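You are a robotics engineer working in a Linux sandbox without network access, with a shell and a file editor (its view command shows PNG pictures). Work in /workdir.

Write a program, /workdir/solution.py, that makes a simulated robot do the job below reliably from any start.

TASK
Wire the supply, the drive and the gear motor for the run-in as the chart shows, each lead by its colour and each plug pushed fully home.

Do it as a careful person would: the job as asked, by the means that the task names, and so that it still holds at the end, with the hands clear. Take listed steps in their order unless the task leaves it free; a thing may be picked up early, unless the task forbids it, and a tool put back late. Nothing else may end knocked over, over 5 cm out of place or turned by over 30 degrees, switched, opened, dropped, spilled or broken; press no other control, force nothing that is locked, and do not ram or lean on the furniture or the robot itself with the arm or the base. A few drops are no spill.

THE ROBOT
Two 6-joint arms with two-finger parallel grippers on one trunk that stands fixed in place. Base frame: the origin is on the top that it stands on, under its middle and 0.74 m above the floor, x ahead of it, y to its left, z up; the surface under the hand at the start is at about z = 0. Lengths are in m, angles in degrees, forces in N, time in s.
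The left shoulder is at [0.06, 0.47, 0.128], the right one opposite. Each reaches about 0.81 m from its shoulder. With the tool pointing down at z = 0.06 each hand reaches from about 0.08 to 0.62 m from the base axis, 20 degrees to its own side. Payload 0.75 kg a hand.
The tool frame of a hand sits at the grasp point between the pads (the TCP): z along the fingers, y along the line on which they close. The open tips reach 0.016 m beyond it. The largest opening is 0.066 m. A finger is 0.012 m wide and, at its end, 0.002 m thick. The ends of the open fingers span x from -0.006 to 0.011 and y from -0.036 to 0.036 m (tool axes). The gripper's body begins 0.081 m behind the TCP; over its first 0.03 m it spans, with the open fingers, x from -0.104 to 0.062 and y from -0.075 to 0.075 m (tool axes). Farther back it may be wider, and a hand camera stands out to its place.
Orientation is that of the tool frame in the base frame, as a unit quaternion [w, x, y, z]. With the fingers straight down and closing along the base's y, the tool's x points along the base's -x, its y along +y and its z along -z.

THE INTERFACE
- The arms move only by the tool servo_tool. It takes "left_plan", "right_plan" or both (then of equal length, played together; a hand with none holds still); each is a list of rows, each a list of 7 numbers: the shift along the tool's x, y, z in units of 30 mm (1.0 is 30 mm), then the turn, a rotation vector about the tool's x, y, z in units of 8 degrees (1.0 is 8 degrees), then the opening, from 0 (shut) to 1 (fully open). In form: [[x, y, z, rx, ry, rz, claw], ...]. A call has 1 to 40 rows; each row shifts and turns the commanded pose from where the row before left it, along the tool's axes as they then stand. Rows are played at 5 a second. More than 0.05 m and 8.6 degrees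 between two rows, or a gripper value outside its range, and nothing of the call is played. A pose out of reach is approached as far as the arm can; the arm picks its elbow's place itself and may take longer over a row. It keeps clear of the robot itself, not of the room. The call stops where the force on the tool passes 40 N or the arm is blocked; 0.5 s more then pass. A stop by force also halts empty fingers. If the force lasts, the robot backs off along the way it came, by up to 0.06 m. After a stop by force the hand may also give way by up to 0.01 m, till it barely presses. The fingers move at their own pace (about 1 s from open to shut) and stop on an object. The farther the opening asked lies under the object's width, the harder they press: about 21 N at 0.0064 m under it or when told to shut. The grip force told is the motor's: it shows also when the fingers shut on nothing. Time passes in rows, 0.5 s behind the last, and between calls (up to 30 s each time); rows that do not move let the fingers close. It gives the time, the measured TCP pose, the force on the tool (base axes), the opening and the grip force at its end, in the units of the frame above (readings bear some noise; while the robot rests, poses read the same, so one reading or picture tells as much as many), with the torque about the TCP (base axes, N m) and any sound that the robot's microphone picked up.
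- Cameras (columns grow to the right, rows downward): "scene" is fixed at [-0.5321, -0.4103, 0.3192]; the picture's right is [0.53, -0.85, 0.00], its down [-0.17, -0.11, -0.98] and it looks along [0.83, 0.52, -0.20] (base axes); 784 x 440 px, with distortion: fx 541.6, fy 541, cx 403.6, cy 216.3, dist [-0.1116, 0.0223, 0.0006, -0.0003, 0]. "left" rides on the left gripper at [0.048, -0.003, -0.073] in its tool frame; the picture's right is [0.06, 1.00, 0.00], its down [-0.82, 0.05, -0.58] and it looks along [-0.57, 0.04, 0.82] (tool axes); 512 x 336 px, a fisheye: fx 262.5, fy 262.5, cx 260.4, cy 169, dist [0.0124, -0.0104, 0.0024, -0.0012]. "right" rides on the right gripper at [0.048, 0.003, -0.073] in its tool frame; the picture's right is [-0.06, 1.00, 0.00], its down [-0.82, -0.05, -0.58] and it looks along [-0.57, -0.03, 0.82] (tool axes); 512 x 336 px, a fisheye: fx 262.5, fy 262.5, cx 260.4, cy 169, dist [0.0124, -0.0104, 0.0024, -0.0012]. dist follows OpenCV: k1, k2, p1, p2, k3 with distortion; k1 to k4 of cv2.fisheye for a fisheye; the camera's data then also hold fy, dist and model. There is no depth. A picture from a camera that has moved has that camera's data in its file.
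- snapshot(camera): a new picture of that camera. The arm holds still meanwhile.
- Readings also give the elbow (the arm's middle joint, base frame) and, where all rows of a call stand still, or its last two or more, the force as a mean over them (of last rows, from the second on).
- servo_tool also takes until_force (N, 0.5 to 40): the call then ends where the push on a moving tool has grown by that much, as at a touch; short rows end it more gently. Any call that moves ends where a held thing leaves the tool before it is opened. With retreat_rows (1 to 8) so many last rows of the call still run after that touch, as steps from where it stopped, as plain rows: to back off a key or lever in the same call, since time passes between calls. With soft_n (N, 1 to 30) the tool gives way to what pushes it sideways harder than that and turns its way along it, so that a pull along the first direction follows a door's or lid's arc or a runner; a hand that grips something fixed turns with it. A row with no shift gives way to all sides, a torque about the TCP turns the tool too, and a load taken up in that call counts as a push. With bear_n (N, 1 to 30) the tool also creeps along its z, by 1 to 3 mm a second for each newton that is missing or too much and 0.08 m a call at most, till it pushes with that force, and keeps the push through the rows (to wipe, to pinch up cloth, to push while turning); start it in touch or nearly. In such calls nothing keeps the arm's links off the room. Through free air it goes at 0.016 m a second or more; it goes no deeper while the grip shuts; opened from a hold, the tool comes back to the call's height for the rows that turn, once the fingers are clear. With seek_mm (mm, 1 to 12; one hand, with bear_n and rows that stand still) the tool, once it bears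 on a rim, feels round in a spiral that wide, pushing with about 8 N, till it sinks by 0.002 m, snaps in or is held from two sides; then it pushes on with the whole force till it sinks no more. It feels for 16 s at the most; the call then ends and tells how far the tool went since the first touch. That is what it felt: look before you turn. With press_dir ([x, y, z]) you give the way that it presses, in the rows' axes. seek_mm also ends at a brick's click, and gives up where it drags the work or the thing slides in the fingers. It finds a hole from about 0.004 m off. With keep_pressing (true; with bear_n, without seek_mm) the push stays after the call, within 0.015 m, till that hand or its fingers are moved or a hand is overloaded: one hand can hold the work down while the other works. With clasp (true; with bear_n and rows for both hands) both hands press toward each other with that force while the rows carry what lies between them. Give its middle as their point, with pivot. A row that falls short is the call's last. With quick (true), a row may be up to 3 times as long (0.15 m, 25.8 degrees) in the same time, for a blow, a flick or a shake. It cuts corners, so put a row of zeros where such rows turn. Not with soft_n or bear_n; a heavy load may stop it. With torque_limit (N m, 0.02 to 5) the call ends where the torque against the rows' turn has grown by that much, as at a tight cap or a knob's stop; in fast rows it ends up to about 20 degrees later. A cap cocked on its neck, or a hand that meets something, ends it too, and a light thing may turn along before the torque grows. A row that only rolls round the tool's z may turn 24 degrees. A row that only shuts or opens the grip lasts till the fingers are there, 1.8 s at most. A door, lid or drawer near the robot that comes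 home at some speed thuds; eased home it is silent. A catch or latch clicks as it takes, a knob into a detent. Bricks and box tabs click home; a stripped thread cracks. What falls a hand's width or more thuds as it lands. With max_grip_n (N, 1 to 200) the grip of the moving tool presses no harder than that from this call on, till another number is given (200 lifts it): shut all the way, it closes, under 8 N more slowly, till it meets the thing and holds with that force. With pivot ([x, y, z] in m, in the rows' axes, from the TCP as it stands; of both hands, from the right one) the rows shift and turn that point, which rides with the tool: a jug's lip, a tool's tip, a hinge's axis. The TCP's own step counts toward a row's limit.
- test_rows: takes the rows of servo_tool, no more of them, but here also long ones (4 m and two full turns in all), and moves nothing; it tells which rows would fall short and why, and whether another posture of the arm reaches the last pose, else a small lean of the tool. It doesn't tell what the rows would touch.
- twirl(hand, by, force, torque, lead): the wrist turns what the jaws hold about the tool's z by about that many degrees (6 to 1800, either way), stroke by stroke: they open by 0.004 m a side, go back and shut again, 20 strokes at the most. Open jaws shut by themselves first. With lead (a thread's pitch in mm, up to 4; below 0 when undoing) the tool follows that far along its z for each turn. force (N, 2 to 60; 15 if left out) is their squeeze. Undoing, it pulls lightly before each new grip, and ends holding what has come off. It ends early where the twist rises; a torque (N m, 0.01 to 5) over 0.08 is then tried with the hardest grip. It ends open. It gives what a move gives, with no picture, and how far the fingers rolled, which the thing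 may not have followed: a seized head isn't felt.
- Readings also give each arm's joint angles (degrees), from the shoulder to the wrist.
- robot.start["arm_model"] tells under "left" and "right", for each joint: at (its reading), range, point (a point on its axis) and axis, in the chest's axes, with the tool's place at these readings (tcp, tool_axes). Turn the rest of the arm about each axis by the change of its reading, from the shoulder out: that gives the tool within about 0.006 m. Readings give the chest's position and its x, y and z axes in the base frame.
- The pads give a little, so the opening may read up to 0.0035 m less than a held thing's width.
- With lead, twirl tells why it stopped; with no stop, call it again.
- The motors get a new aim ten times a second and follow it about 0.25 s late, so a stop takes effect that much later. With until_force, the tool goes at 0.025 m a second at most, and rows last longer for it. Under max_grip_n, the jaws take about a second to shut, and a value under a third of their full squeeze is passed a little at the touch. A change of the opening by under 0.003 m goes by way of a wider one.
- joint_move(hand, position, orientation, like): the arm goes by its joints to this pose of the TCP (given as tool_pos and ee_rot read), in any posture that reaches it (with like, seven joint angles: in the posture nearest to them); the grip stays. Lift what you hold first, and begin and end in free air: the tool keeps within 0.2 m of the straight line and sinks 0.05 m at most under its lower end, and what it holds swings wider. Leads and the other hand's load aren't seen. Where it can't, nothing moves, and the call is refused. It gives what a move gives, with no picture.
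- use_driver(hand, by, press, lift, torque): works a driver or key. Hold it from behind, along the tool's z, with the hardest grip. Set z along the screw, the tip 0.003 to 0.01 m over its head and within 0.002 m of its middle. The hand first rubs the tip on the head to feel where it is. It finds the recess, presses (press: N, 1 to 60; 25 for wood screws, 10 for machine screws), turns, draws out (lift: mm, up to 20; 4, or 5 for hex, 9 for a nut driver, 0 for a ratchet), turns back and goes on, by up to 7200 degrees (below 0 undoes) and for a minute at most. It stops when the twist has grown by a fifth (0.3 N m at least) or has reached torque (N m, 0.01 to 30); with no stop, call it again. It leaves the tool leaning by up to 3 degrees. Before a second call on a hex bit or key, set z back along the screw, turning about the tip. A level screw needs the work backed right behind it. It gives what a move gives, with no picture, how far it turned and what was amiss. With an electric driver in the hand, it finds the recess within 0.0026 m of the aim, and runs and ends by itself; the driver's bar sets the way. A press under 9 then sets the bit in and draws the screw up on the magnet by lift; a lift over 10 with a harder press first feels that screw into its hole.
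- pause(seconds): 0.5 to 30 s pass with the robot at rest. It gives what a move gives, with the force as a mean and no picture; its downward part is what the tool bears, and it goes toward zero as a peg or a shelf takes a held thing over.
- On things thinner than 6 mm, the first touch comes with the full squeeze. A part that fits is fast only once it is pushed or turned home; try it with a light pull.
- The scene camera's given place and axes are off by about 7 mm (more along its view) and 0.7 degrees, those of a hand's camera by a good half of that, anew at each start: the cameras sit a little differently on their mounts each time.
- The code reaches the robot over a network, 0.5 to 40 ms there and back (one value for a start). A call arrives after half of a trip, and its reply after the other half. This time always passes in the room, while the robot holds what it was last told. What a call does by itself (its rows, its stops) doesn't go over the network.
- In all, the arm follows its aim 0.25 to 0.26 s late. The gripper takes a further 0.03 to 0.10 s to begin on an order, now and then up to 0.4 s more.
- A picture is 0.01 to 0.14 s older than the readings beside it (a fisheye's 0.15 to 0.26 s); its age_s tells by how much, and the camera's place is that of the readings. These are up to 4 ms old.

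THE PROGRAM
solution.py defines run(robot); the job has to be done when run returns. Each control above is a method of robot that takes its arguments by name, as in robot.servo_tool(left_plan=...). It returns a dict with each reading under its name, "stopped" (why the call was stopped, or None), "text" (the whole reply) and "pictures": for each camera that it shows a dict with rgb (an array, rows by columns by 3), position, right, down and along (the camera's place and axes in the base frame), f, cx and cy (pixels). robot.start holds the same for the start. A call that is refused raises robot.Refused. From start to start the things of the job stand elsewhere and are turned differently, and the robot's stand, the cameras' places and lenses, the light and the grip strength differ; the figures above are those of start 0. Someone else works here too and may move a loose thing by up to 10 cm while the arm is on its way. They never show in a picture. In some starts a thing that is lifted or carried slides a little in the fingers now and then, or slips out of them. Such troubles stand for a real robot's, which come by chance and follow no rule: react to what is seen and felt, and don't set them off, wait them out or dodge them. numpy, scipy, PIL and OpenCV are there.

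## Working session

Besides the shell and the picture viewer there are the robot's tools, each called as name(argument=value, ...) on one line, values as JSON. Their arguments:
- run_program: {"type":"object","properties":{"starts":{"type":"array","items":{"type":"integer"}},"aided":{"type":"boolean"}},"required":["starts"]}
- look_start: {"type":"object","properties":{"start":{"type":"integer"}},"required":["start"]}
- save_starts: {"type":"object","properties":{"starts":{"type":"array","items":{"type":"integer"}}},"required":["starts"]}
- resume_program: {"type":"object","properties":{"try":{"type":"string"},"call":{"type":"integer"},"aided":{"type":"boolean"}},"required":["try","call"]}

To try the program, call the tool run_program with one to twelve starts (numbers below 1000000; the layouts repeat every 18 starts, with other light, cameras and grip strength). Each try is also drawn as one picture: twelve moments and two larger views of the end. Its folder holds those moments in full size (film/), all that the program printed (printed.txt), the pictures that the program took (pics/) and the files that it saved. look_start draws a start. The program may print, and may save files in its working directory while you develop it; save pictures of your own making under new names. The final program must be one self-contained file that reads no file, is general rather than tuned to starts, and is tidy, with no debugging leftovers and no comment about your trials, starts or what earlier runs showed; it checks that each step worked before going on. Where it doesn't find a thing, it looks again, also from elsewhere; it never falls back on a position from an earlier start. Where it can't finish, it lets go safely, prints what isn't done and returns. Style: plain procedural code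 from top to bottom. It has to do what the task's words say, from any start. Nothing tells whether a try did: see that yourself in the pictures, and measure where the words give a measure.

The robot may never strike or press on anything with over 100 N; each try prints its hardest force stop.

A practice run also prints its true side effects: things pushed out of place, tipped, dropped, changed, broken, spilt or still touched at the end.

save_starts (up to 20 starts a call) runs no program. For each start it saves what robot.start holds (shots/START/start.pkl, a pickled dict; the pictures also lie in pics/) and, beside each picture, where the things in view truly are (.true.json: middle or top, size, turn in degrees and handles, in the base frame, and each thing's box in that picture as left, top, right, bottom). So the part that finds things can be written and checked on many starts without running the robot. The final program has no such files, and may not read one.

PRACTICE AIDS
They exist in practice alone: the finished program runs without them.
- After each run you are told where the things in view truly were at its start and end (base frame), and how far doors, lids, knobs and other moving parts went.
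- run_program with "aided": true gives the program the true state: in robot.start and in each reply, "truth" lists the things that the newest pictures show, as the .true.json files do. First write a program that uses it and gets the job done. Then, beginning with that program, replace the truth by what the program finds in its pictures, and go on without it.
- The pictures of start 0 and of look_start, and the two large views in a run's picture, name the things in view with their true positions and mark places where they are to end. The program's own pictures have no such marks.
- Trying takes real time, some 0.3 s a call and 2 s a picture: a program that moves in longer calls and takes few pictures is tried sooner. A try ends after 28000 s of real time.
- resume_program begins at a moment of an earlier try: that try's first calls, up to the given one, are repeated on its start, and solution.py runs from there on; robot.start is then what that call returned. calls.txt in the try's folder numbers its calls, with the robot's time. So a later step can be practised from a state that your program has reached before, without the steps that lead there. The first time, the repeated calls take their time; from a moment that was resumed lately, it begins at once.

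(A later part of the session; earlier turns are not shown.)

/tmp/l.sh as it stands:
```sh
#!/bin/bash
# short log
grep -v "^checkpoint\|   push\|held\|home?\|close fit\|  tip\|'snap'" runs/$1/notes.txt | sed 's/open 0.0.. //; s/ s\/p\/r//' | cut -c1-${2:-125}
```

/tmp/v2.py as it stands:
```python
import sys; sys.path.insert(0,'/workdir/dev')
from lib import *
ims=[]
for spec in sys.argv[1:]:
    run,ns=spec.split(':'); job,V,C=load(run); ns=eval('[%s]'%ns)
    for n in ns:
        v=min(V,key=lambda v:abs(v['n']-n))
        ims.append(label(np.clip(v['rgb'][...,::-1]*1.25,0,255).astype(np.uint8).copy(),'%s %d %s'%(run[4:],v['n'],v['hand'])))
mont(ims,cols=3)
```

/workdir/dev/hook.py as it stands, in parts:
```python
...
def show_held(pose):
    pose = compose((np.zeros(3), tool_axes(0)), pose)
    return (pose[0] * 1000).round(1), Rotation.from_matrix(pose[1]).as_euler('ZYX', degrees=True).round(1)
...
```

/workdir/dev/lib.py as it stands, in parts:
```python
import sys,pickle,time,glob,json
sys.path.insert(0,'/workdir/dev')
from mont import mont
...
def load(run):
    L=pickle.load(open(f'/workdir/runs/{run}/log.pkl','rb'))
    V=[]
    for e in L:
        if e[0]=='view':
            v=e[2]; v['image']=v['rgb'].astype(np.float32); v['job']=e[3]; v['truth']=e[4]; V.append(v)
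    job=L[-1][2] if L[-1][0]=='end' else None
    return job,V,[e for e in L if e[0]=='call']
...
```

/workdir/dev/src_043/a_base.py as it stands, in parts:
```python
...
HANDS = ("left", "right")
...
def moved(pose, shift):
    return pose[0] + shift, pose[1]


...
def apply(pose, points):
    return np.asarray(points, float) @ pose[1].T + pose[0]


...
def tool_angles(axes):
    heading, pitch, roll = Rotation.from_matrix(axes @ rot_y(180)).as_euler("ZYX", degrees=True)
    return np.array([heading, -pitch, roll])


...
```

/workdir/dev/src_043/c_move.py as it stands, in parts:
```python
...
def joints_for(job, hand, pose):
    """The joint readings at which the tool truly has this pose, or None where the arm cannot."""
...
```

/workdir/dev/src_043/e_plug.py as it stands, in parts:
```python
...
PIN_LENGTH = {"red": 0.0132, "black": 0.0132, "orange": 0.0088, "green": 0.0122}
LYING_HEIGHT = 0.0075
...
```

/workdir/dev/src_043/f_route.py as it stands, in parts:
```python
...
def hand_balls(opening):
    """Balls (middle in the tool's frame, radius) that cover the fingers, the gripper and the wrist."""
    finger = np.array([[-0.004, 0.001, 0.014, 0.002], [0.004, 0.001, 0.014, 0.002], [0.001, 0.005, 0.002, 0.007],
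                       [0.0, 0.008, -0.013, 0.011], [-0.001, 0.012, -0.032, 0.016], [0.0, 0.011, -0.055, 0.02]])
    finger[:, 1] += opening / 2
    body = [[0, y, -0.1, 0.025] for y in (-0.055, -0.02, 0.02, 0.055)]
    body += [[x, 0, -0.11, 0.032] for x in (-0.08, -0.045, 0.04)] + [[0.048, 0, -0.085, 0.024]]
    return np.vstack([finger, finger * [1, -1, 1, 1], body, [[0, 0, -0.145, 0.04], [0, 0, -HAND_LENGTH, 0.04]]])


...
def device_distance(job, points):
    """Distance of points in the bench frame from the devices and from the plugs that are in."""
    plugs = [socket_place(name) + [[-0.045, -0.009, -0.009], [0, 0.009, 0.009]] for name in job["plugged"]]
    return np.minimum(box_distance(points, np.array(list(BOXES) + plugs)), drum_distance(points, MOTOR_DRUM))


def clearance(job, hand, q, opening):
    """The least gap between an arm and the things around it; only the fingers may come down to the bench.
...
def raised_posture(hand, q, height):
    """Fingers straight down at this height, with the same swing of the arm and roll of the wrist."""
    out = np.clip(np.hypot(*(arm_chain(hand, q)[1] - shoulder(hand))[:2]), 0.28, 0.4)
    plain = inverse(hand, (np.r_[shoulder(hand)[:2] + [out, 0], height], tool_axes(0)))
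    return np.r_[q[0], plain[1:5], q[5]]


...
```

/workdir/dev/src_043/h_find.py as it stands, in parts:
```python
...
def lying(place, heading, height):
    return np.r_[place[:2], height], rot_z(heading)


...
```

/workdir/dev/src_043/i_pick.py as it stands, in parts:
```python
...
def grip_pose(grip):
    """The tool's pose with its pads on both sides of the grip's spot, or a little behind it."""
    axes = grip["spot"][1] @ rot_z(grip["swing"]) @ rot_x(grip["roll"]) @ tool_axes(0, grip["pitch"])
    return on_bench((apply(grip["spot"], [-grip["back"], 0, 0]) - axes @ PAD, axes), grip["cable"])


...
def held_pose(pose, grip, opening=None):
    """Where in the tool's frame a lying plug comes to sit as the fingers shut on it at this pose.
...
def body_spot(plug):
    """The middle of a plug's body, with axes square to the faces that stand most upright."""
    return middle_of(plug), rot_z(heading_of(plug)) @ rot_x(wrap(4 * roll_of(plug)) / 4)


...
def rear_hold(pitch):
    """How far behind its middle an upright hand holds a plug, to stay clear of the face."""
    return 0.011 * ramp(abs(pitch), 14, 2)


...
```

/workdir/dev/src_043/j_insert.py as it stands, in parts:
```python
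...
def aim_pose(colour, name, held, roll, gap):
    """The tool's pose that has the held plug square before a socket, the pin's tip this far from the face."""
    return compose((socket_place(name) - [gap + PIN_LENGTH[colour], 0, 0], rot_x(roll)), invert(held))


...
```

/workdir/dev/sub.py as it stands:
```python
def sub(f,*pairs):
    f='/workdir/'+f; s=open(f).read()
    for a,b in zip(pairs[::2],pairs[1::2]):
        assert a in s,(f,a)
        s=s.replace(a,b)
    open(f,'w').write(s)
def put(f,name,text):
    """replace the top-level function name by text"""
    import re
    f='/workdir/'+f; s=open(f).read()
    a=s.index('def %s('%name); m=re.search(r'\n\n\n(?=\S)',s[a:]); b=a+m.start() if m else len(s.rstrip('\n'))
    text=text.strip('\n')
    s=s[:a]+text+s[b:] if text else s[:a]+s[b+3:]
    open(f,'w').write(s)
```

```bash
cd /workdir; export OMP_NUM_THREADS=1; cat > /tmp/e.py <<'E'
import sys; sys.path.insert(0,'/workdir/dev')
from sub import *
sub('src/f_route.py','''    body += [[x, 0, -0.11''','''    body += [[-0.019, y, -0.087, 0.01] for y in (-0.066, -0.048, 0.048, 0.066)]
    body += [[x, 0, -0.11''')
E
python3 /tmp/e.py; cat > /tmp/g3.py <<'E'
import sys; sys.path.insert(0,'/workdir/dev')
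from lib import *
job=pickle.load(open('runs/043_start29/check99.pkl','rb'))
for h in HANDS: job[h]['q']=raised_posture(h,np.zeros(6),0.32)
plug=lying(np.array([-0.1,-0.3]),0,LYING_HEIGHT)
for hand,name,c,rolls,pitches in (('left','MOTOR','orange',(10,15,20,25,30),(9,7,5,3,1,-1)),('right','MOTOR','orange',(-20,-30,-40),(19,14,9,5))):
 for roll in rolls:
  for pitch in pitches:
    grip = {"hand": hand, "colour": c, "socket": name, "plug": plug, "spot": body_spot(plug), "cable": False,"swing": 0, "pitch": pitch, "roll": 0, "back": rear_hold(pitch)}
    held=held_pose(grip_pose(grip),grip); out=[]
    for gap,lift in ((-PIN_LENGTH[c],0),(0.009,0),(0.012,0.01),(0.018,0.025)):
        pose=moved(aim_pose(c,name,held,roll,gap),[0,0,lift]); q=joints_for(job,hand,pose)
        out.append(None if q is None else (round(q[2]),float(round(1000*clearance(job,hand,q,0.024),1))))
    if out[1]: print(hand,roll,pitch,out)
E
timeout 300 python3 /tmp/g3.py
```

```text
left 10 9 [(41, -5.6), (29, -14.4), (23, -15.4), None]
left 10 7 [(43, 0.2), (33, -12.2), (29, -13.6), None]
left 10 5 [(46, 6.5), (37, -9.8), (33, -11.2), (23, -13.8)]
left 10 3 [(48, 6.6), (40, -6.7), (36, -8.6), (28, -11.6)]
left 10 1 [(51, 5.2), (43, -0.1), (40, -3.0), (33, -8.5)]
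left 10 -1 [(53, 3.0), (47, 8.1), (44, 5.6), (38, -1.4)]
left 15 9 [(49, 6.1), (41, -15.7), (37, -18.8), (30, -22.6)]
left 15 7 [(51, 6.5), (44, -7.8), (41, -11.1), (34, -19.3)]
left 15 5 [(53, 6.3), (46, -0.4), (43, -3.2), (37, -11.6)]
left 15 3 [(55, 5.8), (49, 6.4), (46, 4.1), (40, -3.0)]
left 15 1 [(58, 4.4), (51, 13.7), (49, 12.0), (44, 6.0)]
left 15 -1 [(60, 2.1), (54, 19.8), (52, 20.2), (47, 15.2)]
left 20 9 [(56, 6.1), (49, 1.4), (46, -0.5), (41, -6.8)]
left 20 7 [(58, 6.3), (51, 8.0), (49, 6.4), (44, 0.7)]
left 20 5 [(60, 5.9), (53, 14.3), (51, 13.0), (46, 8.0)]
left 20 3 [(62, 5.4), (55, 18.2), (53, 18.4), (49, 14.8)]
left 20 1 [(64, 4.0), (58, 19.6), (56, 21.9), (51, 21.2)]
left 20 -1 [(66, 1.7), (60, 16.4), (58, 23.9), (54, 25.6)]
left 25 9 [(62, 6.1), (55, 6.0), (53, 6.3), (49, 5.8)]
left 25 7 [(63, 6.3), (57, 9.0), (55, 9.5), (51, 9.1)]
left 25 5 [(65, 5.8), (59, 12.2), (57, 12.9), (53, 12.7)]
left 25 3 [(67, 5.4), (61, 15.5), (59, 16.4), (55, 16.4)]
left 25 1 [(69, 4.0), (63, 17.9), (61, 20.4), (58, 20.6)]
left 25 -1 [(71, 1.7), (66, 14.6), (64, 21.3), (60, 25.4)]
left 30 9 [(67, 6.1), (61, 3.3), (59, 4.5), (55, 4.9)]
left 30 7 [(68, 5.4), (63, 6.9), (61, 8.2), (57, 8.9)]
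left 30 5 [(70, 3.9), (65, 10.6), (63, 12.0), (59, 12.9)]
left 30 3 [(72, 2.3), (66, 14.2), (65, 15.7), (61, 16.7)]
left 30 1 [(73, 0.1), (68, 14.8), (67, 19.9), (63, 21.1)]
left 30 -1 [(75, -2.2), (70, 11.3), (69, 18.8), (66, 25.9)]
right -20 5 [(37, 5.9), (23, 22.9), None, None]
right -30 14 [(44, 5.2), (34, 23.0), (29, 26.0), None]
right -30 9 [(50, 3.0), (42, 20.8), (39, 25.6), (33, 32.9)]
right -30 5 [(54, -0.3), (47, 17.5), (45, 22.2), (39, 33.6)]
right -40 19 [(49, 5.1), (40, 22.6), (37, 25.9), (31, 31.9)]
right -40 14 [(57, 5.2), (50, 17.2), (48, 26.0), (43, 32.0)]
right -40 9 [(62, 3.0), (56, 13.7), (54, 23.8), (50, 30.4)]
right -40 5 [(65, -0.3), (60, 11.0), (58, 20.5), (54, 27.0)]
```

```bash
cd /workdir; export OMP_NUM_THREADS=1; sed '/^for hand,name/,$d' /tmp/g3.py > /tmp/g4.py; cat >> /tmp/g4.py <<'E'
grip = {"hand": 'left', "colour": 'orange', "socket": 'MOTOR', "plug": plug, "spot": body_spot(plug), "cable": False,"swing": 0, "pitch": 5, "roll": 0, "back": rear_hold(5)}
held=held_pose(grip_pose(grip),grip); print(show_held(held)); pose=aim_pose('orange','MOTOR',held,30,-0.0088); print(pose[0],tool_angles(pose[1])); b=hand_balls(0.024); P=apply(pose,b[:,:3]); print(np.c_[b*1000,P*1000,(device_distance(job,P)-b[:,3])*1000][12:20])
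E
python3 /tmp/g4.py
```

```text
(array([ 20. ,   0. , -12.2]), array([0., 5., 0.]))
[-0.021 -0.032  0.057] [-2.505  4.329 30.095]
[[   0.     -55.    -100.      25.     -29.742 -129.631  115.762   11.703]
 [   0.     -20.    -100.      25.     -29.742  -99.32   133.262   19.62 ]
 [   0.      20.    -100.      25.     -29.742  -64.679  153.262   36.003]
 [   0.      55.    -100.      25.     -29.742  -34.368  170.762   51.758]
 [ -19.     -66.     -87.      10.      -9.681 -133.51   100.48    10.894]
 [ -19.     -48.     -87.      10.      -9.681 -117.921  109.48     3.861]
 [ -19.      48.     -87.      10.      -9.681  -34.783  157.48    48.29 ]
 [ -19.      66.     -87.      10.      -9.681  -19.194  166.48    57.181]]
```

```bash
cd /workdir; export OMP_NUM_THREADS=1; cat /tmp/att.py; python3 /tmp/att.py 042; python3 /tmp/att.py 043; cat dev/plan_test.py | head -60
```

```text
import re,glob,sys
import numpy as np
for f in sorted(sum([glob.glob('/workdir/runs/%s*/notes.txt'%r) for r in sys.argv[1:]],[])):
    out=[]; cur=None
    for l in open(f):
        m=re.search(r'GRIP (\w+) (\w+) (.*) body',l)
        if 'GRIP' in l or '== LEAD' in l or 'home?' in l:
            if cur and cur['a']: out.append(cur)
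            cur={'n':m.group(1)[0]+' '+m.group(3).replace('motor ','m'),'a':[],'dz':None} if m and m.group(3)!='None' else None; new=True
        if cur is None: continue
        v=lambda s:[float(x) for x in re.findall(r'-?\d+\.?\d*',s)]
        if ' shut ' in l: cur['dz']=v(l)[-1]
        if '   tip' in l: new=True
        if '   push' in l:
            if new: cur['a'].append([]); new=False
            cur['a'][-1].append(v(l)[2:5])
        if "'snap'" in l: cur['snap']=1
    s=[]
    for c in out:
        t=''.join('j' if a[-1][0]>3.4 else 'm' for a in c['a'])
        if c.get('snap'):
            e=next(p for p in c['a'][-1] if p[0]>2.4); t=t[:-1]+'S(%.1f,%.1f)'%(e[1],e[2])
        s.append('%s[%+.0f] %s'%(c['n'],c['dz'],t))
    print(f.split('/')[-2],' | '.join(s))
042_start103 r mENCODER[-1] S(-0.7,-0.8) | r ENCODER[-0] S(-0.0,-0.3) | l 24 V[-0] S(-0.2,0.1) | l +[+1] S(-0.2,-0.5) | l 0 V[-1] S(-0.1,0.5) | l -[+0] S(-0.3,-0.3) | r mPOWER[-0] S(-0.3,-0.3) | r MOTOR[+0] S(0.6,-1.1)
042_start135 l 24 V[-1] S(0.4,-0.8) | l +[-0] S(-0.3,-0.6) | r mENCODER[-0] S(0.5,-1.3) | r ENCODER[-1] S(0.4,-0.3) | r mPOWER[-1] S(-0.2,-0.8) | r MOTOR[-1] S(-0.2,-0.6) | l 0 V[-1] S(0.3,-0.0) | l -[-0] S(0.1,-1.1)
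042_start23 l 24 V[+0] S(-0.1,-0.4) | l +[-0] S(-1.2,-0.7) | r mENCODER[-0] S(0.2,0.0) | r ENCODER[+0] S(0.3,0.4) | l 0 V[-1] S(-0.1,-0.1) | r mPOWER[-0] S(-0.6,-0.4)
042_start24 r mENCODER[-0] S(0.5,-1.1) | r ENCODER[-1] S(0.5,-0.5) | l 24 V[-2] S(0.4,-0.3) | l +[-0] S(-0.3,-0.4) | r mPOWER[+0] S(0.2,-0.1) | r MOTOR[-0] S(0.6,-0.1) | l 0 V[-1] S(0.5,-1.9) | l -[-0] S(-0.5,0.3)
042_start25 r mPOWER[+0] S(0.1,-0.7) | r MOTOR[+1] S(0.4,-0.5) | r mENCODER[-0] S(0.7,-1.2) | r ENCODER[+1] S(0.0,0.1) | l 0 V[-0] S(0.3,-0.8) | l -[+1] S(-0.3,0.6) | l 24 V[-1] S(-0.5,-0.4) | l +[-0] S(-0.5,-0.5)
042_start26 r mENCODER[-0] S(0.1,-0.9) | r ENCODER[+2] S(-0.1,-0.2) | l 24 V[-0] S(-0.2,0.3) | l +[+0] S(-0.5,0.0) | l 0 V[+1] S(0.0,-0.2) | l -[+1] jS(-0.3,-0.7) | r mPOWER[+0] S(0.1,-0.3) | r MOTOR[+0] S(0.3,-0.0)
042_start28 l 24 V[-0] S(-0.2,-0.6) | l +[-0] S(-0.1,-1.0) | l 0 V[-0] S(0.2,0.0) | l -[-0] S(-0.2,0.2) | r mENCODER[-1] S(0.1,-0.5) | r ENCODER[-1] S(0.0,-1.6) | r mPOWER[+0] mmmS(-0.2,-1.2) | r MOTOR[-0] S(0.3,-0.6)
042_start29 
042_start30 r mENCODER[+0] S(-0.1,-0.1) | r ENCODER[-0] S(0.1,-0.2) | l 24 V[+0] S(0.3,-0.2) | l +[+0] S(-0.2,-0.2) | l 0 V[+1] S(-0.1,-3.6) | l -[+0] S(0.1,0.1) | r mPOWER[+0] S(-0.3,-0.2) | r MOTOR[+1] S(0.1,0.6)
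042_start32 r mENCODER[-1] S(-0.5,-0.8) | r ENCODER[+1] jjjjjj | r ENCODER[-0] S(0.0,-0.5) | l 0 V[-1] S(0.3,-0.2) | r -[-0] S(0.5,-0.2) | l 24 V[-0] S(0.2,-1.1) | l +[+1] S(-0.2,-0.6) | r mPOWER[+0] S(-0.0,-0.1) | r MOTOR[+0] S(0.2,-0.7)
042_start33 l 24 V[+0] S(-0.2,-0.1) | l +[+0] S(-0.1,-0.6) | r mPOWER[-0] S(0.2,-0.4) | r MOTOR[-0] S(0.1,0.3) | r mENCODER[-1] S(0.2,-0.3) | r ENCODER[+0] S(0.7,0.4) | l 0 V[-0] S(-0.0,-0.1) | l -[+0] S(-0.0,-0.5)
042_start34 l 24 V[+0] S(0.2,-0.5) | l +[+1] S(-0.1,-0.5) | r mPOWER[-0] S(-0.2,0.1) | r MOTOR[+0] S(0.7,-0.0) | r mENCODER[+0] S(0.1,-3.4) | r ENCODER[+0] S(0.2,-0.3) | l 0 V[-0] S(-0.3,-0.7) | l -[+0] mmS(0.3,-0.8)
043_start23 l 24 V[-0] S(0.0,-0.6) | l +[-0] S(-0.4,-0.6) | r mENCODER[-0] S(0.4,-0.6) | r ENCODER[-0] S(0.1,0.3) | r mPOWER[-0] S(0.6,-0.2) | r MOTOR[+0] S(0.2,0.0) | l 0 V[-0] S(0.1,-0.9) | l -[-0] S(-0.1,0.5)
043_start27 l 24 V[-1] S(0.2,-1.3) | l +[+1] S(0.3,-0.8) | r mENCODER[-0] S(-0.2,-1.3) | r ENCODER[+0] S(0.0,-0.4) | r mPOWER[-0] S(0.4,-0.0) | r MOTOR[-0] S(0.3,0.1) | l 0 V[+0] S(0.1,-1.0) | l -[+1] S(0.1,-0.3)
043_start29 l MOTOR[+0] jmmmmm | l MOTOR[+1] jjmjmm | r -[+0] S(1.1,1.4) | r 0 V[-1] S(-0.6,0.2) | l mPOWER[-0] S(-0.5,-0.4) | l MOTOR[-1] jmmS(-1.9,0.4) | r 24 V[-2] S(-0.3,0.8) | r +[-1] S(-0.1,0.1)
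043_start31 r mENCODER[-1] S(-0.0,-2.1) | r ENCODER[+0] S(-0.0,-0.4) | l 24 V[-1] S(-0.1,-0.4) | l +[+2] S(0.0,-1.5) | l 0 V[-1] S(0.3,-0.2) | l -[-0] S(-0.1,0.0) | r mPOWER[-0] S(0.1,0.8) | r MOTOR[-0] S(-0.1,-0.1)
043_start35 l 24 V[-0] S(-0.2,-0.4) | l +[-0] S(-0.3,-0.4) | l 0 V[-0] S(-0.1,-0.7) | l -[+1] S(0.3,-0.9) | r mENCODER[-0] S(0.2,-1.1) | r ENCODER[+0] S(0.2,0.3) | r mPOWER[-0] S(0.0,-0.7) | r MOTOR[+1] S(0.5,0.2)
043_start36 r mENCODER[-0] S(0.3,-0.6) | r ENCODER[-1] S(0.3,-0.4) | r mPOWER[-0] S(0.2,-1.4) | l MOTOR[-1] S(0.0,-0.9) | l 24 V[-0] S(0.2,-0.1) | l +[-0] S(-0.2,-0.3) | l 0 V[+0] S(0.6,-0.3) | l -[-1] S(0.4,-0.1)
043_start41 l 24 V[-0] S(0.0,-0.3) | l +[+2] S(-0.1,-0.5) | r mENCODER[-1] S(0.1,-0.1) | r ENCODER[-0] S(-0.2,-0.7) | r mPOWER[-0] S(-0.1,0.1) | r MOTOR[-0] S(-0.0,0.3) | l 0 V[-0] S(-0.1,-0.6) | l -[-1] S(-0.9,0.1)
043_start47 l MOTOR[+2] jjjjjm | l MOTOR[+0] mmmmm | r -[-1] S(0.3,0.5) | r 0 V[-1] S(-0.1,0.6) | l mPOWER[-0] S(-0.3,-0.3) | l MOTOR[-1] jjjjjj | l MOTOR[-1] mmmm
import sys; sys.path.insert(0,'/workdir/dev')
from lib import *
L=pickle.load(open('/workdir/dev/layouts.pkl','rb'))
def make(s):
    b,P=L[s]; b2=b.copy()
    if s!=11: b2[0]=0.235; b2[2]=0
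    job=pickle.load(open('/workdir/runs/021_start1/check35.pkl','rb')); job['expected']={}; job['steps']=0
    for h in HANDS: job[h]['errors']*=0; job[h]['q']=raised_posture(h,np.zeros(6),0.32)
    assume_bench(job,b2)
    for c in COLOURS:
        forget(job,c); ends=[]
        for p,h in P[c]:
            p=apply(invert(bench_pose(b2)),apply(bench_pose(b),p)); ends.append(p)
        for (p0,h),p,o in zip(P[c],ends,ends[::-1]):
            if rot_z(h)[:,0]@(p-o)<0: h+=180
            job['lying'][c].append((lying(p+rot_z(h)[:,0]*0.014,h,LYING_HEIGHT),0.9))
        draw(job,c,ends)
    return job
def draw(job,c,ends):
    cell=lambda p:tuple(np.round((p[1::-1]-MAP_GRID[0,0,1::-1])/MAP_CELL).astype(int).tolist())
    cv2.line(job['map'][c],cell(ends[0]),cell(ends[1]),1,2)
    for p,_ in job['lying'][c]: cv2.line(job['map'][c],cell(p[0]),cell(apply(p,[-0.03,0,0])),1,7)
if __name__=='__main__':
  carry=lambda job,hand,held,goal: True
  import lib; lib.carry=carry; lib.note=lambda *a: print('        ',*a)
  for s in eval(sys.argv[1]):
    job=make(s); print('--- layout',s)
    for step in range(20):
        if not unfinished(job): break
        colour=min(unfinished(job),key=lambda e:reluctance(job,e))
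        in_way=[o for o,a in hindrances(job,colour).items() if a>0.7 and job['setbacks'][o]<2]
        if in_way and len(open_sockets(job,colour))==2 and not towing_plugs(job,colour): colour=in_way[0]; g=shifting_grip(job,colour); print('   (in way)',end='')
        else: g=plugging_grip(job,colour) or shifting_grip(job,colour)
        if g is None: print('   NO GRIP',colour); job['setbacks'][colour]+=7; continue
        print('  ',*show_grip(g),'t %.0f'%time.process_time(),flush=True); h=g['hand']
        others=[p for p in free_plugs(job,colour) if p is not g['plug']]
        pose=grip_pose(g)
        if g['socket'] is None:
            rest=resting_pose(job,g,resting_places(job,colour,g['plug']))[1]; plug=g['plug'][0],rot_z(wrap(2*g['swing'])/2)@g['plug'][1]
            new=on_edge(compose(compose(rest,invert(pose)),plug),0); print('         lay',middle_of(new)[:2],round(heading_of(new)))
            if towed_plug(job,colour,g['plug']): others=[trailing_pose(others[0],g['plug'],new)]; print('         towed',middle_of(others[0])[:2],round(heading_of(others[0])))
            forget(job,colour); job['lying'][colour]=[(new,1)]+[(o,1) for o in others]; job['setbacks'][colour]+=1
            if others: draw(job,colour,[new[0],others[0][0]])
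        else:
            if others:
                job[h]['q']=joints_for(job,h,backed_off(pose,0.06)); pull_through(job,g,held_pose(pose,g),middle_of(others[0])); job[h]['q']=raised_posture(h,np.zeros(6),0.32)
                e=job['expected'].pop(colour,None); e=middle_of(dragged(middle_of(others[0]),apply(g['plug'],BEHIND),socket_place(g['socket'])-[0.115,0,0])) if e is None or inner_first(job,colour) else e; sd=np.sign(sum(SOCKETS[n][1] for n in CHART[colour])/2-SOCKETS[g['socket']][1])
            forget(job,colour); job['plugged'].append(g['socket'])
            if others: job['lying'][colour]=[(lying(e+rot_z(sd*85)[:,0]*0.015,sd*85,LYING_HEIGHT),1)]
```

```bash
cd /workdir; export OMP_NUM_THREADS=1; python3 /tmp/att.py 036 037; /tmp/l.sh 037_start11 | grep -v survey | grep -A3 "GRIP.*orange" | head -30; awk -F'[][]' '($2>=250 && $2<=300)' runs/043_start47/notes.txt | cut -c1-100 | head -60; python3 /tmp/v2.py 043_start47:254,266,268,555,573,575 && echo ok
```

```text
036_start11 l MOTOR[+4] mmmmmm | r -[+2] jjjjm | r -[-1] jjjjmS(1.9,0.7) | r 0 V[-1] S(-0.1,0.2) | l MOTOR[+0] mmmmmm | l MOTOR[-1] mmm | l MOTOR[+0] mm | l mPOWER[+1] mmmmmm | l mPOWER[+1] mmmmmm | l mPOWER[+2] jjjjjj | l mPOWER[-1] mmmmmm | r +[-0] jS(-0.0,-0.0) | r 24 V[-1] S(-0.1,0.5)
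037_start11 r -[+1] S(1.0,0.9) | r 0 V[-1] S(-0.3,0.7) | l MOTOR[+0] jjjjS(-0.9,-0.2) | l mPOWER[+2] S(-0.6,0.7) | r +[-1] S(-0.2,-0.1) | r 24 V[-1] S(-0.4,0.2)
[58] GRIP left orange None body [-0.135 -0.178] -99 180 25 10 cost 3.1
[66] shut 0.0 0.0145 [0.1 0.5 0.9]
[67] lay down at [-0.0277 -0.4517  0.0206] [85.3707 24.5948 11.0097] towing
[73] == LEAD orange 0 [0, 1, 1, 0] {'red': 7.7, 'black': 5.5, 'orange': 5.2, 'green': 5.4}
[77] GRIP left orange None body [-0.075 -0.165] 90 142 10 0 cost 4.1
[84] shut 0.0 0.014 [1.5 2.7 6.6]
[85] lay down at [-0.0909 -0.298   0.0184] [-90.  10.   0.] 
[90] == LEAD black 0 [0, 1, 2, 0] {'red': 8.1, 'black': 3.5, 'orange': 5.9, 'green': 5.5}
--
[163] GRIP left orange MOTOR body [-0.084 -0.305] 82 0 5 0 cost 2.9
[170] shut 0.0 0.0146 [ 4.  -0.5  0.5]
[263] == LEAD orange 3 [0, 0, 0, 1] {'red': 7.7, 'orange': -4.1, 'green': 4.8}
[265] GRIP left orange motor POWER body [-0.097 -0.212] -94 16 25 -18 cost 3.6
[273] shut 0.0 0.015 [-0.7  0.1  2.1]
[300] == LEAD green 4 [0, 0, 0, 1] {'red': 7.7, 'green': 5.0}
[300] no grip for green
[250] shut 0.0 0.0138 [0.3 1.3 0.3]
[254]    held 0.98 [ 21.5   0.2 -10.3] [-0.9  0.8 -0. ]
[254]    tip [-29.8   0.8   1.4] off [ 0.2  0.2 -0.4]
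[261]    push 1 [ 0.  -0.4  1. ] [ 9.5 -8.6 -3. ] [0. 0. 0.]
[262]    push 4 [ 1.8 -0.4  0.8] [ 13.3 -10.4  -3.6] [0. 0. 0.]
[263]    push 8 [ 2.5 -0.8  1.3] [ 13.1 -10.6  -4.2] [0. 0. 0.]
[264]    push 11 [ 2.4 -1.2  1.6] [ 20.6 -15.8  -5.3] [0. 0. 0.]
[265]    held 0.68 [21.   0.4 -9. ] [ 0.   0.7 -0. ]
[265]    held 0.71 [21.   0.3 -7.3] [-0.7 -7.  -0. ]
[265]    held 0.66 [19.9 -0.1 -3.4] [ -2.3 -19.6   0.2]
[265]    held 0.67 [19.6  0.4 -7.8] [0.8 6.2 0.4]
[265]    held 0.7 [19.9 -0.  -3.9] [ -1.9 -17.7   0.3]
[265]    tip [ 2.3 -1.4  2.5] off [-0.1  0.   0.1]
[267]    held 0.95 [20.5  0.3 -9.4] [-0.6  0.8 -0. ]
[267]    tip [-28.9   1.    0.6] off [0.  0.1 0. ]
[272]    push 2 [ 0.2 -0.7  1.3] [10.6 -7.6 -1. ] [0. 0. 0.]
[273]    push 6 [ 1.2 -0.8  1.5] [11.9 -8.5 -1.7] [0. 0. 0.]
[274]    push 9 [ 1.6 -1.   1.5] [ 16.8 -11.7  -5.8] [0. 0. 0.]
[275]    push 13 [ 1.3 -1.2  1.8] [ 23.6 -17.4  -7.8] [0. 0. 0.]
[276]    held 0.67 [20.6  0.2 -8. ] [-0.2  0.8 -0. ]
[276]    held 0.64 [20.7  0.2 -7.7] [-0.3 -0.7 -0. ]
[276]    held 0.64 [19.7 -0.1 -4. ] [ -2.  -18.6   0.2]
[276]    held 0.6 [19.6  0.3 -7.9] [0.5 7.5 0.3]
[276]    held 0.62 [19.9 -0.2 -3.6] [ -1.9 -15.1   0.4]
[276]    tip [ 1.8 -1.7  2.9] off [-0.3 -0.1  0.1]
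[278]    held 0.91 [19.9  0.1 -8.6] [-0.8  0.9 -0. ]
[278]    tip [-28.7   1.4   0.7] off [0.  0.3 0.1]
[285]    push 1 [-0.1 -1.   0.6] [ 9.6 -7.8 -1.6] [0. 0. 0.]
[286]    push 5 [ 0.6 -1.5  0.4] [11.3 -8.6 -2.5] [0. 0. 0.]
[287]    push 8 [ 1.4 -1.7  0.8] [ 17.3 -12.9  -4.3] [0. 0. 0.]
[288]    push 12 [ 0.9 -1.6  1. ] [ 25.5 -19.3  -4.8] [0. 0. 0.]
[289]    held 0.64 [20.1  0.1 -7.4] [-0.3  0.9 -0. ]
[289]    held 0.64 [20.1 -0.  -6.3] [-0.8 -3.1 -0. ]
[289]    held 0.64 [19.7 -0.2 -3.7] [ -1.9 -13.6   0.1]
[289]    held 0.64 [19.5  0.1 -7.6] [0.2 6.2 0.2]
[289]    held 0.62 [19.7 -0.3 -3.6] [ -2.1 -15.2   0.4]
[289]    tip [ 1.4 -2.1  3.5] off [-0.1  0.2  0.2]
[291]    held 0.89 [19.   0.  -7.6] [-0.7  0.9 -0. ]
[291]    tip [-30.4   0.2  -0.1] off [-0.3  0.1  0. ]
[298]    push 1 [-2.3 -1.6 -0.3] [12.2 -8.3 -1.7] [0. 0. 0.]
[299]    push 5 [-1.8 -2.9  1. ] [15.  -9.7 -2.7] [0. 0. 0.]
[300]    push 8 [-1.8 -3.8  1.3] [13.  -7.4 -2.8] [0. 0. 0.]
ok
```

View /workdir/v/h.png

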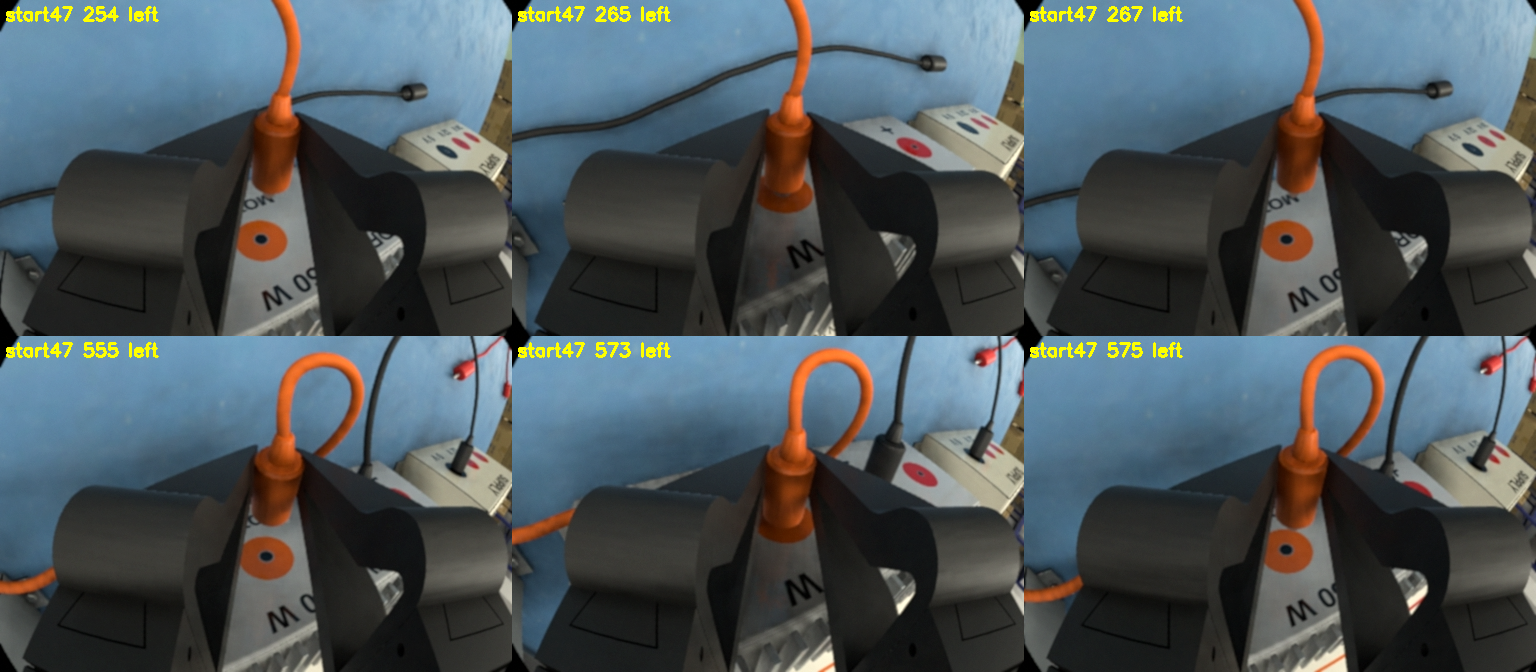

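```bash
cd /workdir; cat > /tmp/att2.py <<'E'
import re,glob,sys
import numpy as np
R={}
for f in sorted(sum([glob.glob('/workdir/runs/%s*/notes.txt'%r) for r in sys.argv[1:]],[])):
    rev=int(f.split('start')[1].split('/')[0])%18==11; a=[]; snap=False
    for l in open(f):
        v=lambda s:[float(x) for x in re.findall(r'-?\d+\.?\d*',s)]
        if "'snap'" in l and a: R.setdefault((c,'S',rev),[]).append(a[-1][2]); a=[]; snap=True
        elif '   push' in l:
            if not snap: a.append(v(l))
        elif '!!' not in l:
            if a and 'held' in l and not rev: print(f.split('/')[-2],c,int(a[0][0]),[x[2:5] for x in a[:5]],a[-1][2])
            a=[]; snap=False
        m=re.search(r'GRIP (\w+) (\w+)',l)
        if m: c=m[2]
for k,d in sorted(R.items()): print(k,len(d),np.percentile(d,[0,10,50,90,100]))
E
python3 /tmp/att2.py 038 042 043 | cut -c1-170
```

```text
038_start18 black 242 [[0.6, 0.7, -1.1], [0.8, -0.5, -0.7], [0.7, -1.5, -0.8], [0.8, -1.8, -0.9], [0.8, -2.7, -1.4]] 0.8
038_start18 black 256 [[-0.1, -0.3, -0.2], [0.3, -1.0, -0.7], [0.1, -1.7, -1.0], [0.3, -3.1, -1.3], [0.2, -3.0, -1.4]] 0.2
038_start18 black 267 [[-0.4, 0.4, 0.2], [-0.3, -0.1, -0.3], [-0.2, -1.1, -1.1], [-0.2, -1.3, -1.5], [-0.2, -2.2, -1.8]] -0.2
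038_start18 black 281 [[-0.4, 0.4, -0.4], [0.5, 0.2, -1.2], [2.6, 0.5, -1.9], [3.8, 0.2, -1.4], [6.3, 0.2, -0.5]] 9.1
038_start18 red 398 [[2.1, 0.0, -0.1], [5.1, -0.6, 0.1], [8.2, 0.2, -0.3], [10.2, 0.3, -0.7], [12.0, 0.4, -0.9]] 16.1
038_start18 red 413 [[1.1, -0.3, -0.1], [4.6, -0.9, -0.1], [6.7, 0.3, -1.2], [8.8, 0.2, -0.9], [10.9, 0.2, -1.2]] 13.3
038_start18 orange 513 [[-3.2, 1.0, 0.1], [-1.6, 0.9, -1.4], [-0.9, 0.7, -2.0], [-0.8, 0.8, -2.0], [-0.5, 0.7, -1.9]] -0.5
038_start18 orange 526 [[-1.7, 0.2, 0.3], [-0.6, 0.2, -1.6], [-0.3, 0.2, -1.6], [0.4, 0.3, -1.5], [0.7, 0.4, -1.6]] 0.7
038_start18 orange 540 [[-2.2, 1.1, -0.5], [-0.6, 0.4, -2.1], [-0.3, 0.4, -2.0], [0.4, 0.6, -1.8], [0.8, 0.6, -2.0]] 1.6
038_start18 orange 555 [[-1.8, 0.1, 0.6], [-0.8, 0.2, 0.5], [-0.4, 0.1, 0.2], [0.2, 0.4, -0.3], [0.8, 0.6, -1.4]] 0.9
038_start18 orange 568 [[-2.1, 0.4, -0.1], [-1.7, 0.5, -0.8], [-1.7, 0.6, -1.0], [-1.7, 0.7, -1.1], [-0.9, 1.0, -2.8]] -0.9
038_start18 orange 582 [[-1.9, 0.6, 0.2], [-0.5, 1.7, -2.1], [-0.6, 1.9, -2.0], [0.4, 1.4, -3.3], [0.3, 1.3, -3.3]] 0.3
038_start18 orange 852 [[-0.4, -0.0, 0.2], [-0.5, 0.6, -0.1], [-0.5, 1.4, -0.5], [-0.4, 2.5, -1.6], [-0.3, 2.7, -2.2]] -0.3
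038_start18 orange 865 [[-0.7, 0.2, -0.2], [-0.4, 1.9, -1.2], [-0.6, 2.0, -1.2], [-0.4, 2.6, -1.8], [-0.5, 2.8, -2.0]] -0.5
038_start18 orange 877 [[-0.5, 1.3, 0.3], [-0.5, 0.9, -0.7], [-0.2, 2.2, -1.7], [-0.4, 2.7, -1.9], [-0.2, 3.2, -2.5]] -0.2
038_start18 orange 891 [[-0.0, 0.3, 0.1], [0.0, 0.7, -0.5], [-0.1, 1.2, -0.6], [-0.1, 1.7, -0.9], [-0.2, 2.6, -1.0]] -0.2
038_start18 orange 903 [[-0.5, 0.9, 0.1], [-0.5, 1.4, -0.6], [-0.6, 1.6, -0.9], [-0.5, 2.5, -1.2], [-0.8, 3.3, -1.7]] -0.8
038_start18 orange 916 [[0.1, 0.4, -0.7], [0.1, 0.6, -0.9], [0.1, 1.6, -0.9], [0.1, 2.7, -1.7], [0.1, 3.0, -1.9]] 0.1
038_start21 red 302 [[0.3, -0.8, 0.0], [0.9, -1.2, -0.4], [1.1, -1.2, -0.6], [1.3, -1.5, -1.1], [1.3, -1.6, -1.1]] 1.3
038_start22 black 193 [[0.0, 0.2, -0.4], [0.2, 0.3, -0.4], [0.4, 0.2, -0.5], [0.5, -0.1, -1.0]] 0.5
038_start22 black 234 [[-0.5, -0.0, 0.2], [-0.3, -0.4, 0.0], [-0.3, -0.6, 0.1], [-0.2, -1.0, 0.1], [-0.1, -1.2, -0.3]] -0.1
042_start26 black 208 [[1.3, -0.3, 0.6], [2.6, -0.2, 0.6], [3.2, -0.1, 0.5], [4.1, -0.2, 0.6], [7.1, -0.1, 0.5]] 9.4
042_start28 orange 256 [[-0.3, 0.2, 0.2], [1.0, 0.1, 0.2], [2.1, 0.1, -0.1], [3.0, 0.2, -1.8]] 3.0
042_start28 orange 266 [[-1.8, 0.0, -0.5], [-0.1, -0.1, -0.5], [1.3, -0.2, -0.6]] 1.3
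042_start28 orange 278 [[-1.3, 0.7, -0.1], [-0.2, 0.7, 0.1], [0.7, 0.7, -0.2]] 0.7
042_start32 green 113 [[0.2, -0.6, -0.3], [4.2, -0.8, -0.6], [4.8, -0.1, -0.5], [5.5, -0.2, -1.0], [7.6, 0.4, -1.2]] 11.6
042_start32 green 132 [[1.1, 0.5, -0.5], [4.7, 0.4, -1.0], [6.7, -0.5, -1.5], [7.0, -0.7, -1.5], [7.0, -0.6, -1.5]] 11.7
042_start32 green 149 [[2.3, 0.3, 0.2], [5.2, 0.1, 0.3], [6.4, 0.5, -0.5], [6.9, 0.3, -0.6], [8.0, -0.2, -0.7]] 11.5
042_start32 green 168 [[2.5, -1.3, -0.6], [5.9, 0.1, -0.1], [6.5, -0.7, -0.9], [6.9, -0.4, -0.9], [8.8, -0.2, -1.2]] 11.6
042_start32 green 185 [[1.6, 1.0, 0.6], [4.8, 0.4, 0.4], [6.4, -0.4, -0.5], [7.4, -0.1, -0.6], [8.7, 0.0, -0.8]] 12.0
042_start32 green 205 [[2.1, -0.3, -0.8], [5.9, -0.4, -0.2], [6.4, -0.4, -0.6], [7.4, -0.1, -0.5], [8.6, -0.0, -1.0]] 11.9
042_start34 black 306 [[-0.5, -1.2, -0.5], [-0.2, -1.1, -0.3], [0.2, -1.0, -0.2], [0.3, -1.3, -0.2], [0.3, -1.7, -0.2]] 0.3
042_start34 black 317 [[-0.1, -0.3, 0.6], [0.2, -0.5, 0.5], [0.1, -0.5, 0.4], [0.1, -0.6, 0.3], [0.1, -0.6, 0.3]] 0.1
('black', 'S', False) 43 [ 6.9  8.4  9.3 11.5 13.9]
('black', 'S', True) 4 [ 7.8   8.13  9.2   9.99 10.2 ]
('green', 'S', False) 45 [ 6.9   8.04  8.8  10.76 14.5 ]
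('orange', 'S', False) 45 [ 2.2   4.2   4.8   7.46 12.8 ]
('orange', 'S', True) 3 [2.3  2.82 4.9  6.5  6.9 ]
('red', 'S', False) 44 [ 8.2   8.73  9.7  11.47 14.7 ]
('red', 'S', True) 2 [ 9.    9.29 10.45 11.61 11.9 ]
```

```bash
cd /workdir; ls; ls dev src 2>/dev/null; wc -l src/*.py dev/src/*.py 2>/dev/null; cat dev/build.sh; cat dev/hook.py
```

```text
dev
keep
pics
runs
shots
solution.py
src
start0
v
dev:
an6.py
an7.py
ba0.py
ba1.py
ba2.py
ba3.py
base.py
benches.pkl
build.sh
cam.py
discs0.py
e1.py
e2.py
e3.py
e4.py
e5.py
e6.py
edge.py
fake.py
hook.py
joint.py
joint2.py
kin.py
layouts.pkl
layouts.py
leash.py
lib.py
lin.pkl
mont.py
plan_test.py
recal_all.py
selfcol.py
src_021
src_022
src_024
src_025
src_029
src_031
src_035
src_036
src_038
src_039
src_043
steps.py
sub.py
t_bench.py
t_cal.py
t_plug.py
t_shape.py
t_shape2.py
t_z.py
wire.py
x1.py
x2.py
x3.py
x4.py
x5.py
x6.py
x7.py
x8.py
xlib.py

src:
a_base.py
b_bench.py
c_move.py
d_calib.py
e_plug.py
f_route.py
g_start.py
h_find.py
i_pick.py
j_insert.py
k_run.py
   219 src/a_base.py
    90 src/b_bench.py
   126 src/c_move.py
   175 src/d_calib.py
   102 src/e_plug.py
   192 src/f_route.py
    93 src/g_start.py
   307 src/h_find.py
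   438 src/i_pick.py
   240 src/j_insert.py
   137 src/k_run.py
  2119 total
#!/bin/bash
# usage: build.sh [experiment.py ...]   (dev build with logging hook)
cd /workdir; cat src/*.py "$@" dev/hook.py > solution.py; python3 -c "import ast;ast.parse(open('solution.py').read())" && wc -l solution.py


# ---- dev only
import pickle, time, traceback
np.set_printoptions(precision=4, suppress=True, linewidth=200)
LOG = []
LAST = {}
CAP = 800
class Proxy:
    def __init__(s, robot):
        s.r = robot; s.start = robot.start; s.Refused = robot.Refused; s.n = 0
    def __getattr__(s, name):
        f = getattr(s.r, name)
        def call(**kw):
            s.n += 1
            if s.n > CAP: raise RuntimeError('dev cap on calls')
            r = f(**kw)
            if r.get('truth'): LAST['truth'] = r['truth']
            if 'time' in r: LAST['time'] = r['time']
            if name != 'snapshot':
                LAST['reply'] = r
                if name != 'test_rows': LAST['moved'] = s.n
                LOG.append(('call', s.n, name, kw, {k: v for k, v in r.items() if k not in ('pictures', 'truth')}))
                odd = [k for k in r if 'reach' in k or 'sound' in k or 'hear' in k or 'leant' in k]
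                if r.get('stopped') or odd: say('   !! call', s.n + LAST.get('n0', 0), r.get('stopped'), [(k, r[k]) for k in odd])
            LAST['n'] = s.n
            return r
        return call
_look = look
import copy
NOTES = []
def say(*a): NOTES.append(' '.join(str(x) for x in a))
def note(*a): say('[%s]' % (LAST.get('n', 0) + LAST.get('n0', 0)), *a)
def show_held(pose):
    pose = compose((np.zeros(3), tool_axes(0)), pose)
    return (pose[0] * 1000).round(1), Rotation.from_matrix(pose[1]).as_euler('ZYX', degrees=True).round(1)
def show_grip(g):
    return g['hand'], g['colour'], g['socket'], 'cable' if g['cable'] else 'body', g['spot'][0][:2].round(3), round(heading_of(g['spot'])), 's/p/r', g['swing'], g['pitch'], g['roll'], 'open %.3f cost %.1f' % (g['opening'], g['cost'])
def state(job, full=False):
    st = {k: copy.deepcopy(v) for k, v in job.items() if k not in ('robot', 'views', 'map', *HANDS)}
    st['views'] = []
    if full: st['map'] = {c: m.astype(np.float32) for c, m in job['map'].items()}
    for h in HANDS: st[h] = {k: (bool(v) if k == 'fingers' else copy.deepcopy(v)) for k, v in job[h].items()}
    return st
def look(job, hand):
    LAST['truth'] = None
    v = _look(job, hand)
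    v['n'] = LAST['n']
    LOG.append(('view', LAST['n'], v, state(job), LAST['truth']))
    LAST['job'] = job
    return v
def checkpoint(job, **extra):
    st = state(job, True); st.update(extra)
    n = LAST.get('moved', 0) + LAST.get('n0', 0)
    pickle.dump(st, open('check%d.pkl' % n, 'wb')); say('checkpoint', n)
def restore(robot, run, n):
    job = pickle.load(open('/workdir/runs/%s/check%d.pkl' % (run, n), 'rb')); job['robot'] = robot; job.setdefault('last roll', 0); LAST['n0'] = n
    take_reading(job, robot.start)
    return job
def dump():
    open('notes.txt', 'w').write('\n'.join(NOTES) + '\n')
    out = [(e[0], e[1], {k: x for k, x in e[2].items() if k not in ('image', 'open')}, *e[3:]) if e[0] == 'view' else e for e in LOG]
    if 'job' in LAST: out.append(('end', LAST['n'], state(LAST['job'])))
    pickle.dump(out, open('log.pkl', 'wb'))
_run = run
def run(robot):
    t = time.process_time()
    try:
        _run(Proxy(robot))
    except Exception:
        print(traceback.format_exc()[-1500:])
    finally:
        dump(); print('cpu %.0f s, robot time %s, calls %s' % (time.process_time() - t, LAST.get('time'), LAST.get('n')))
```

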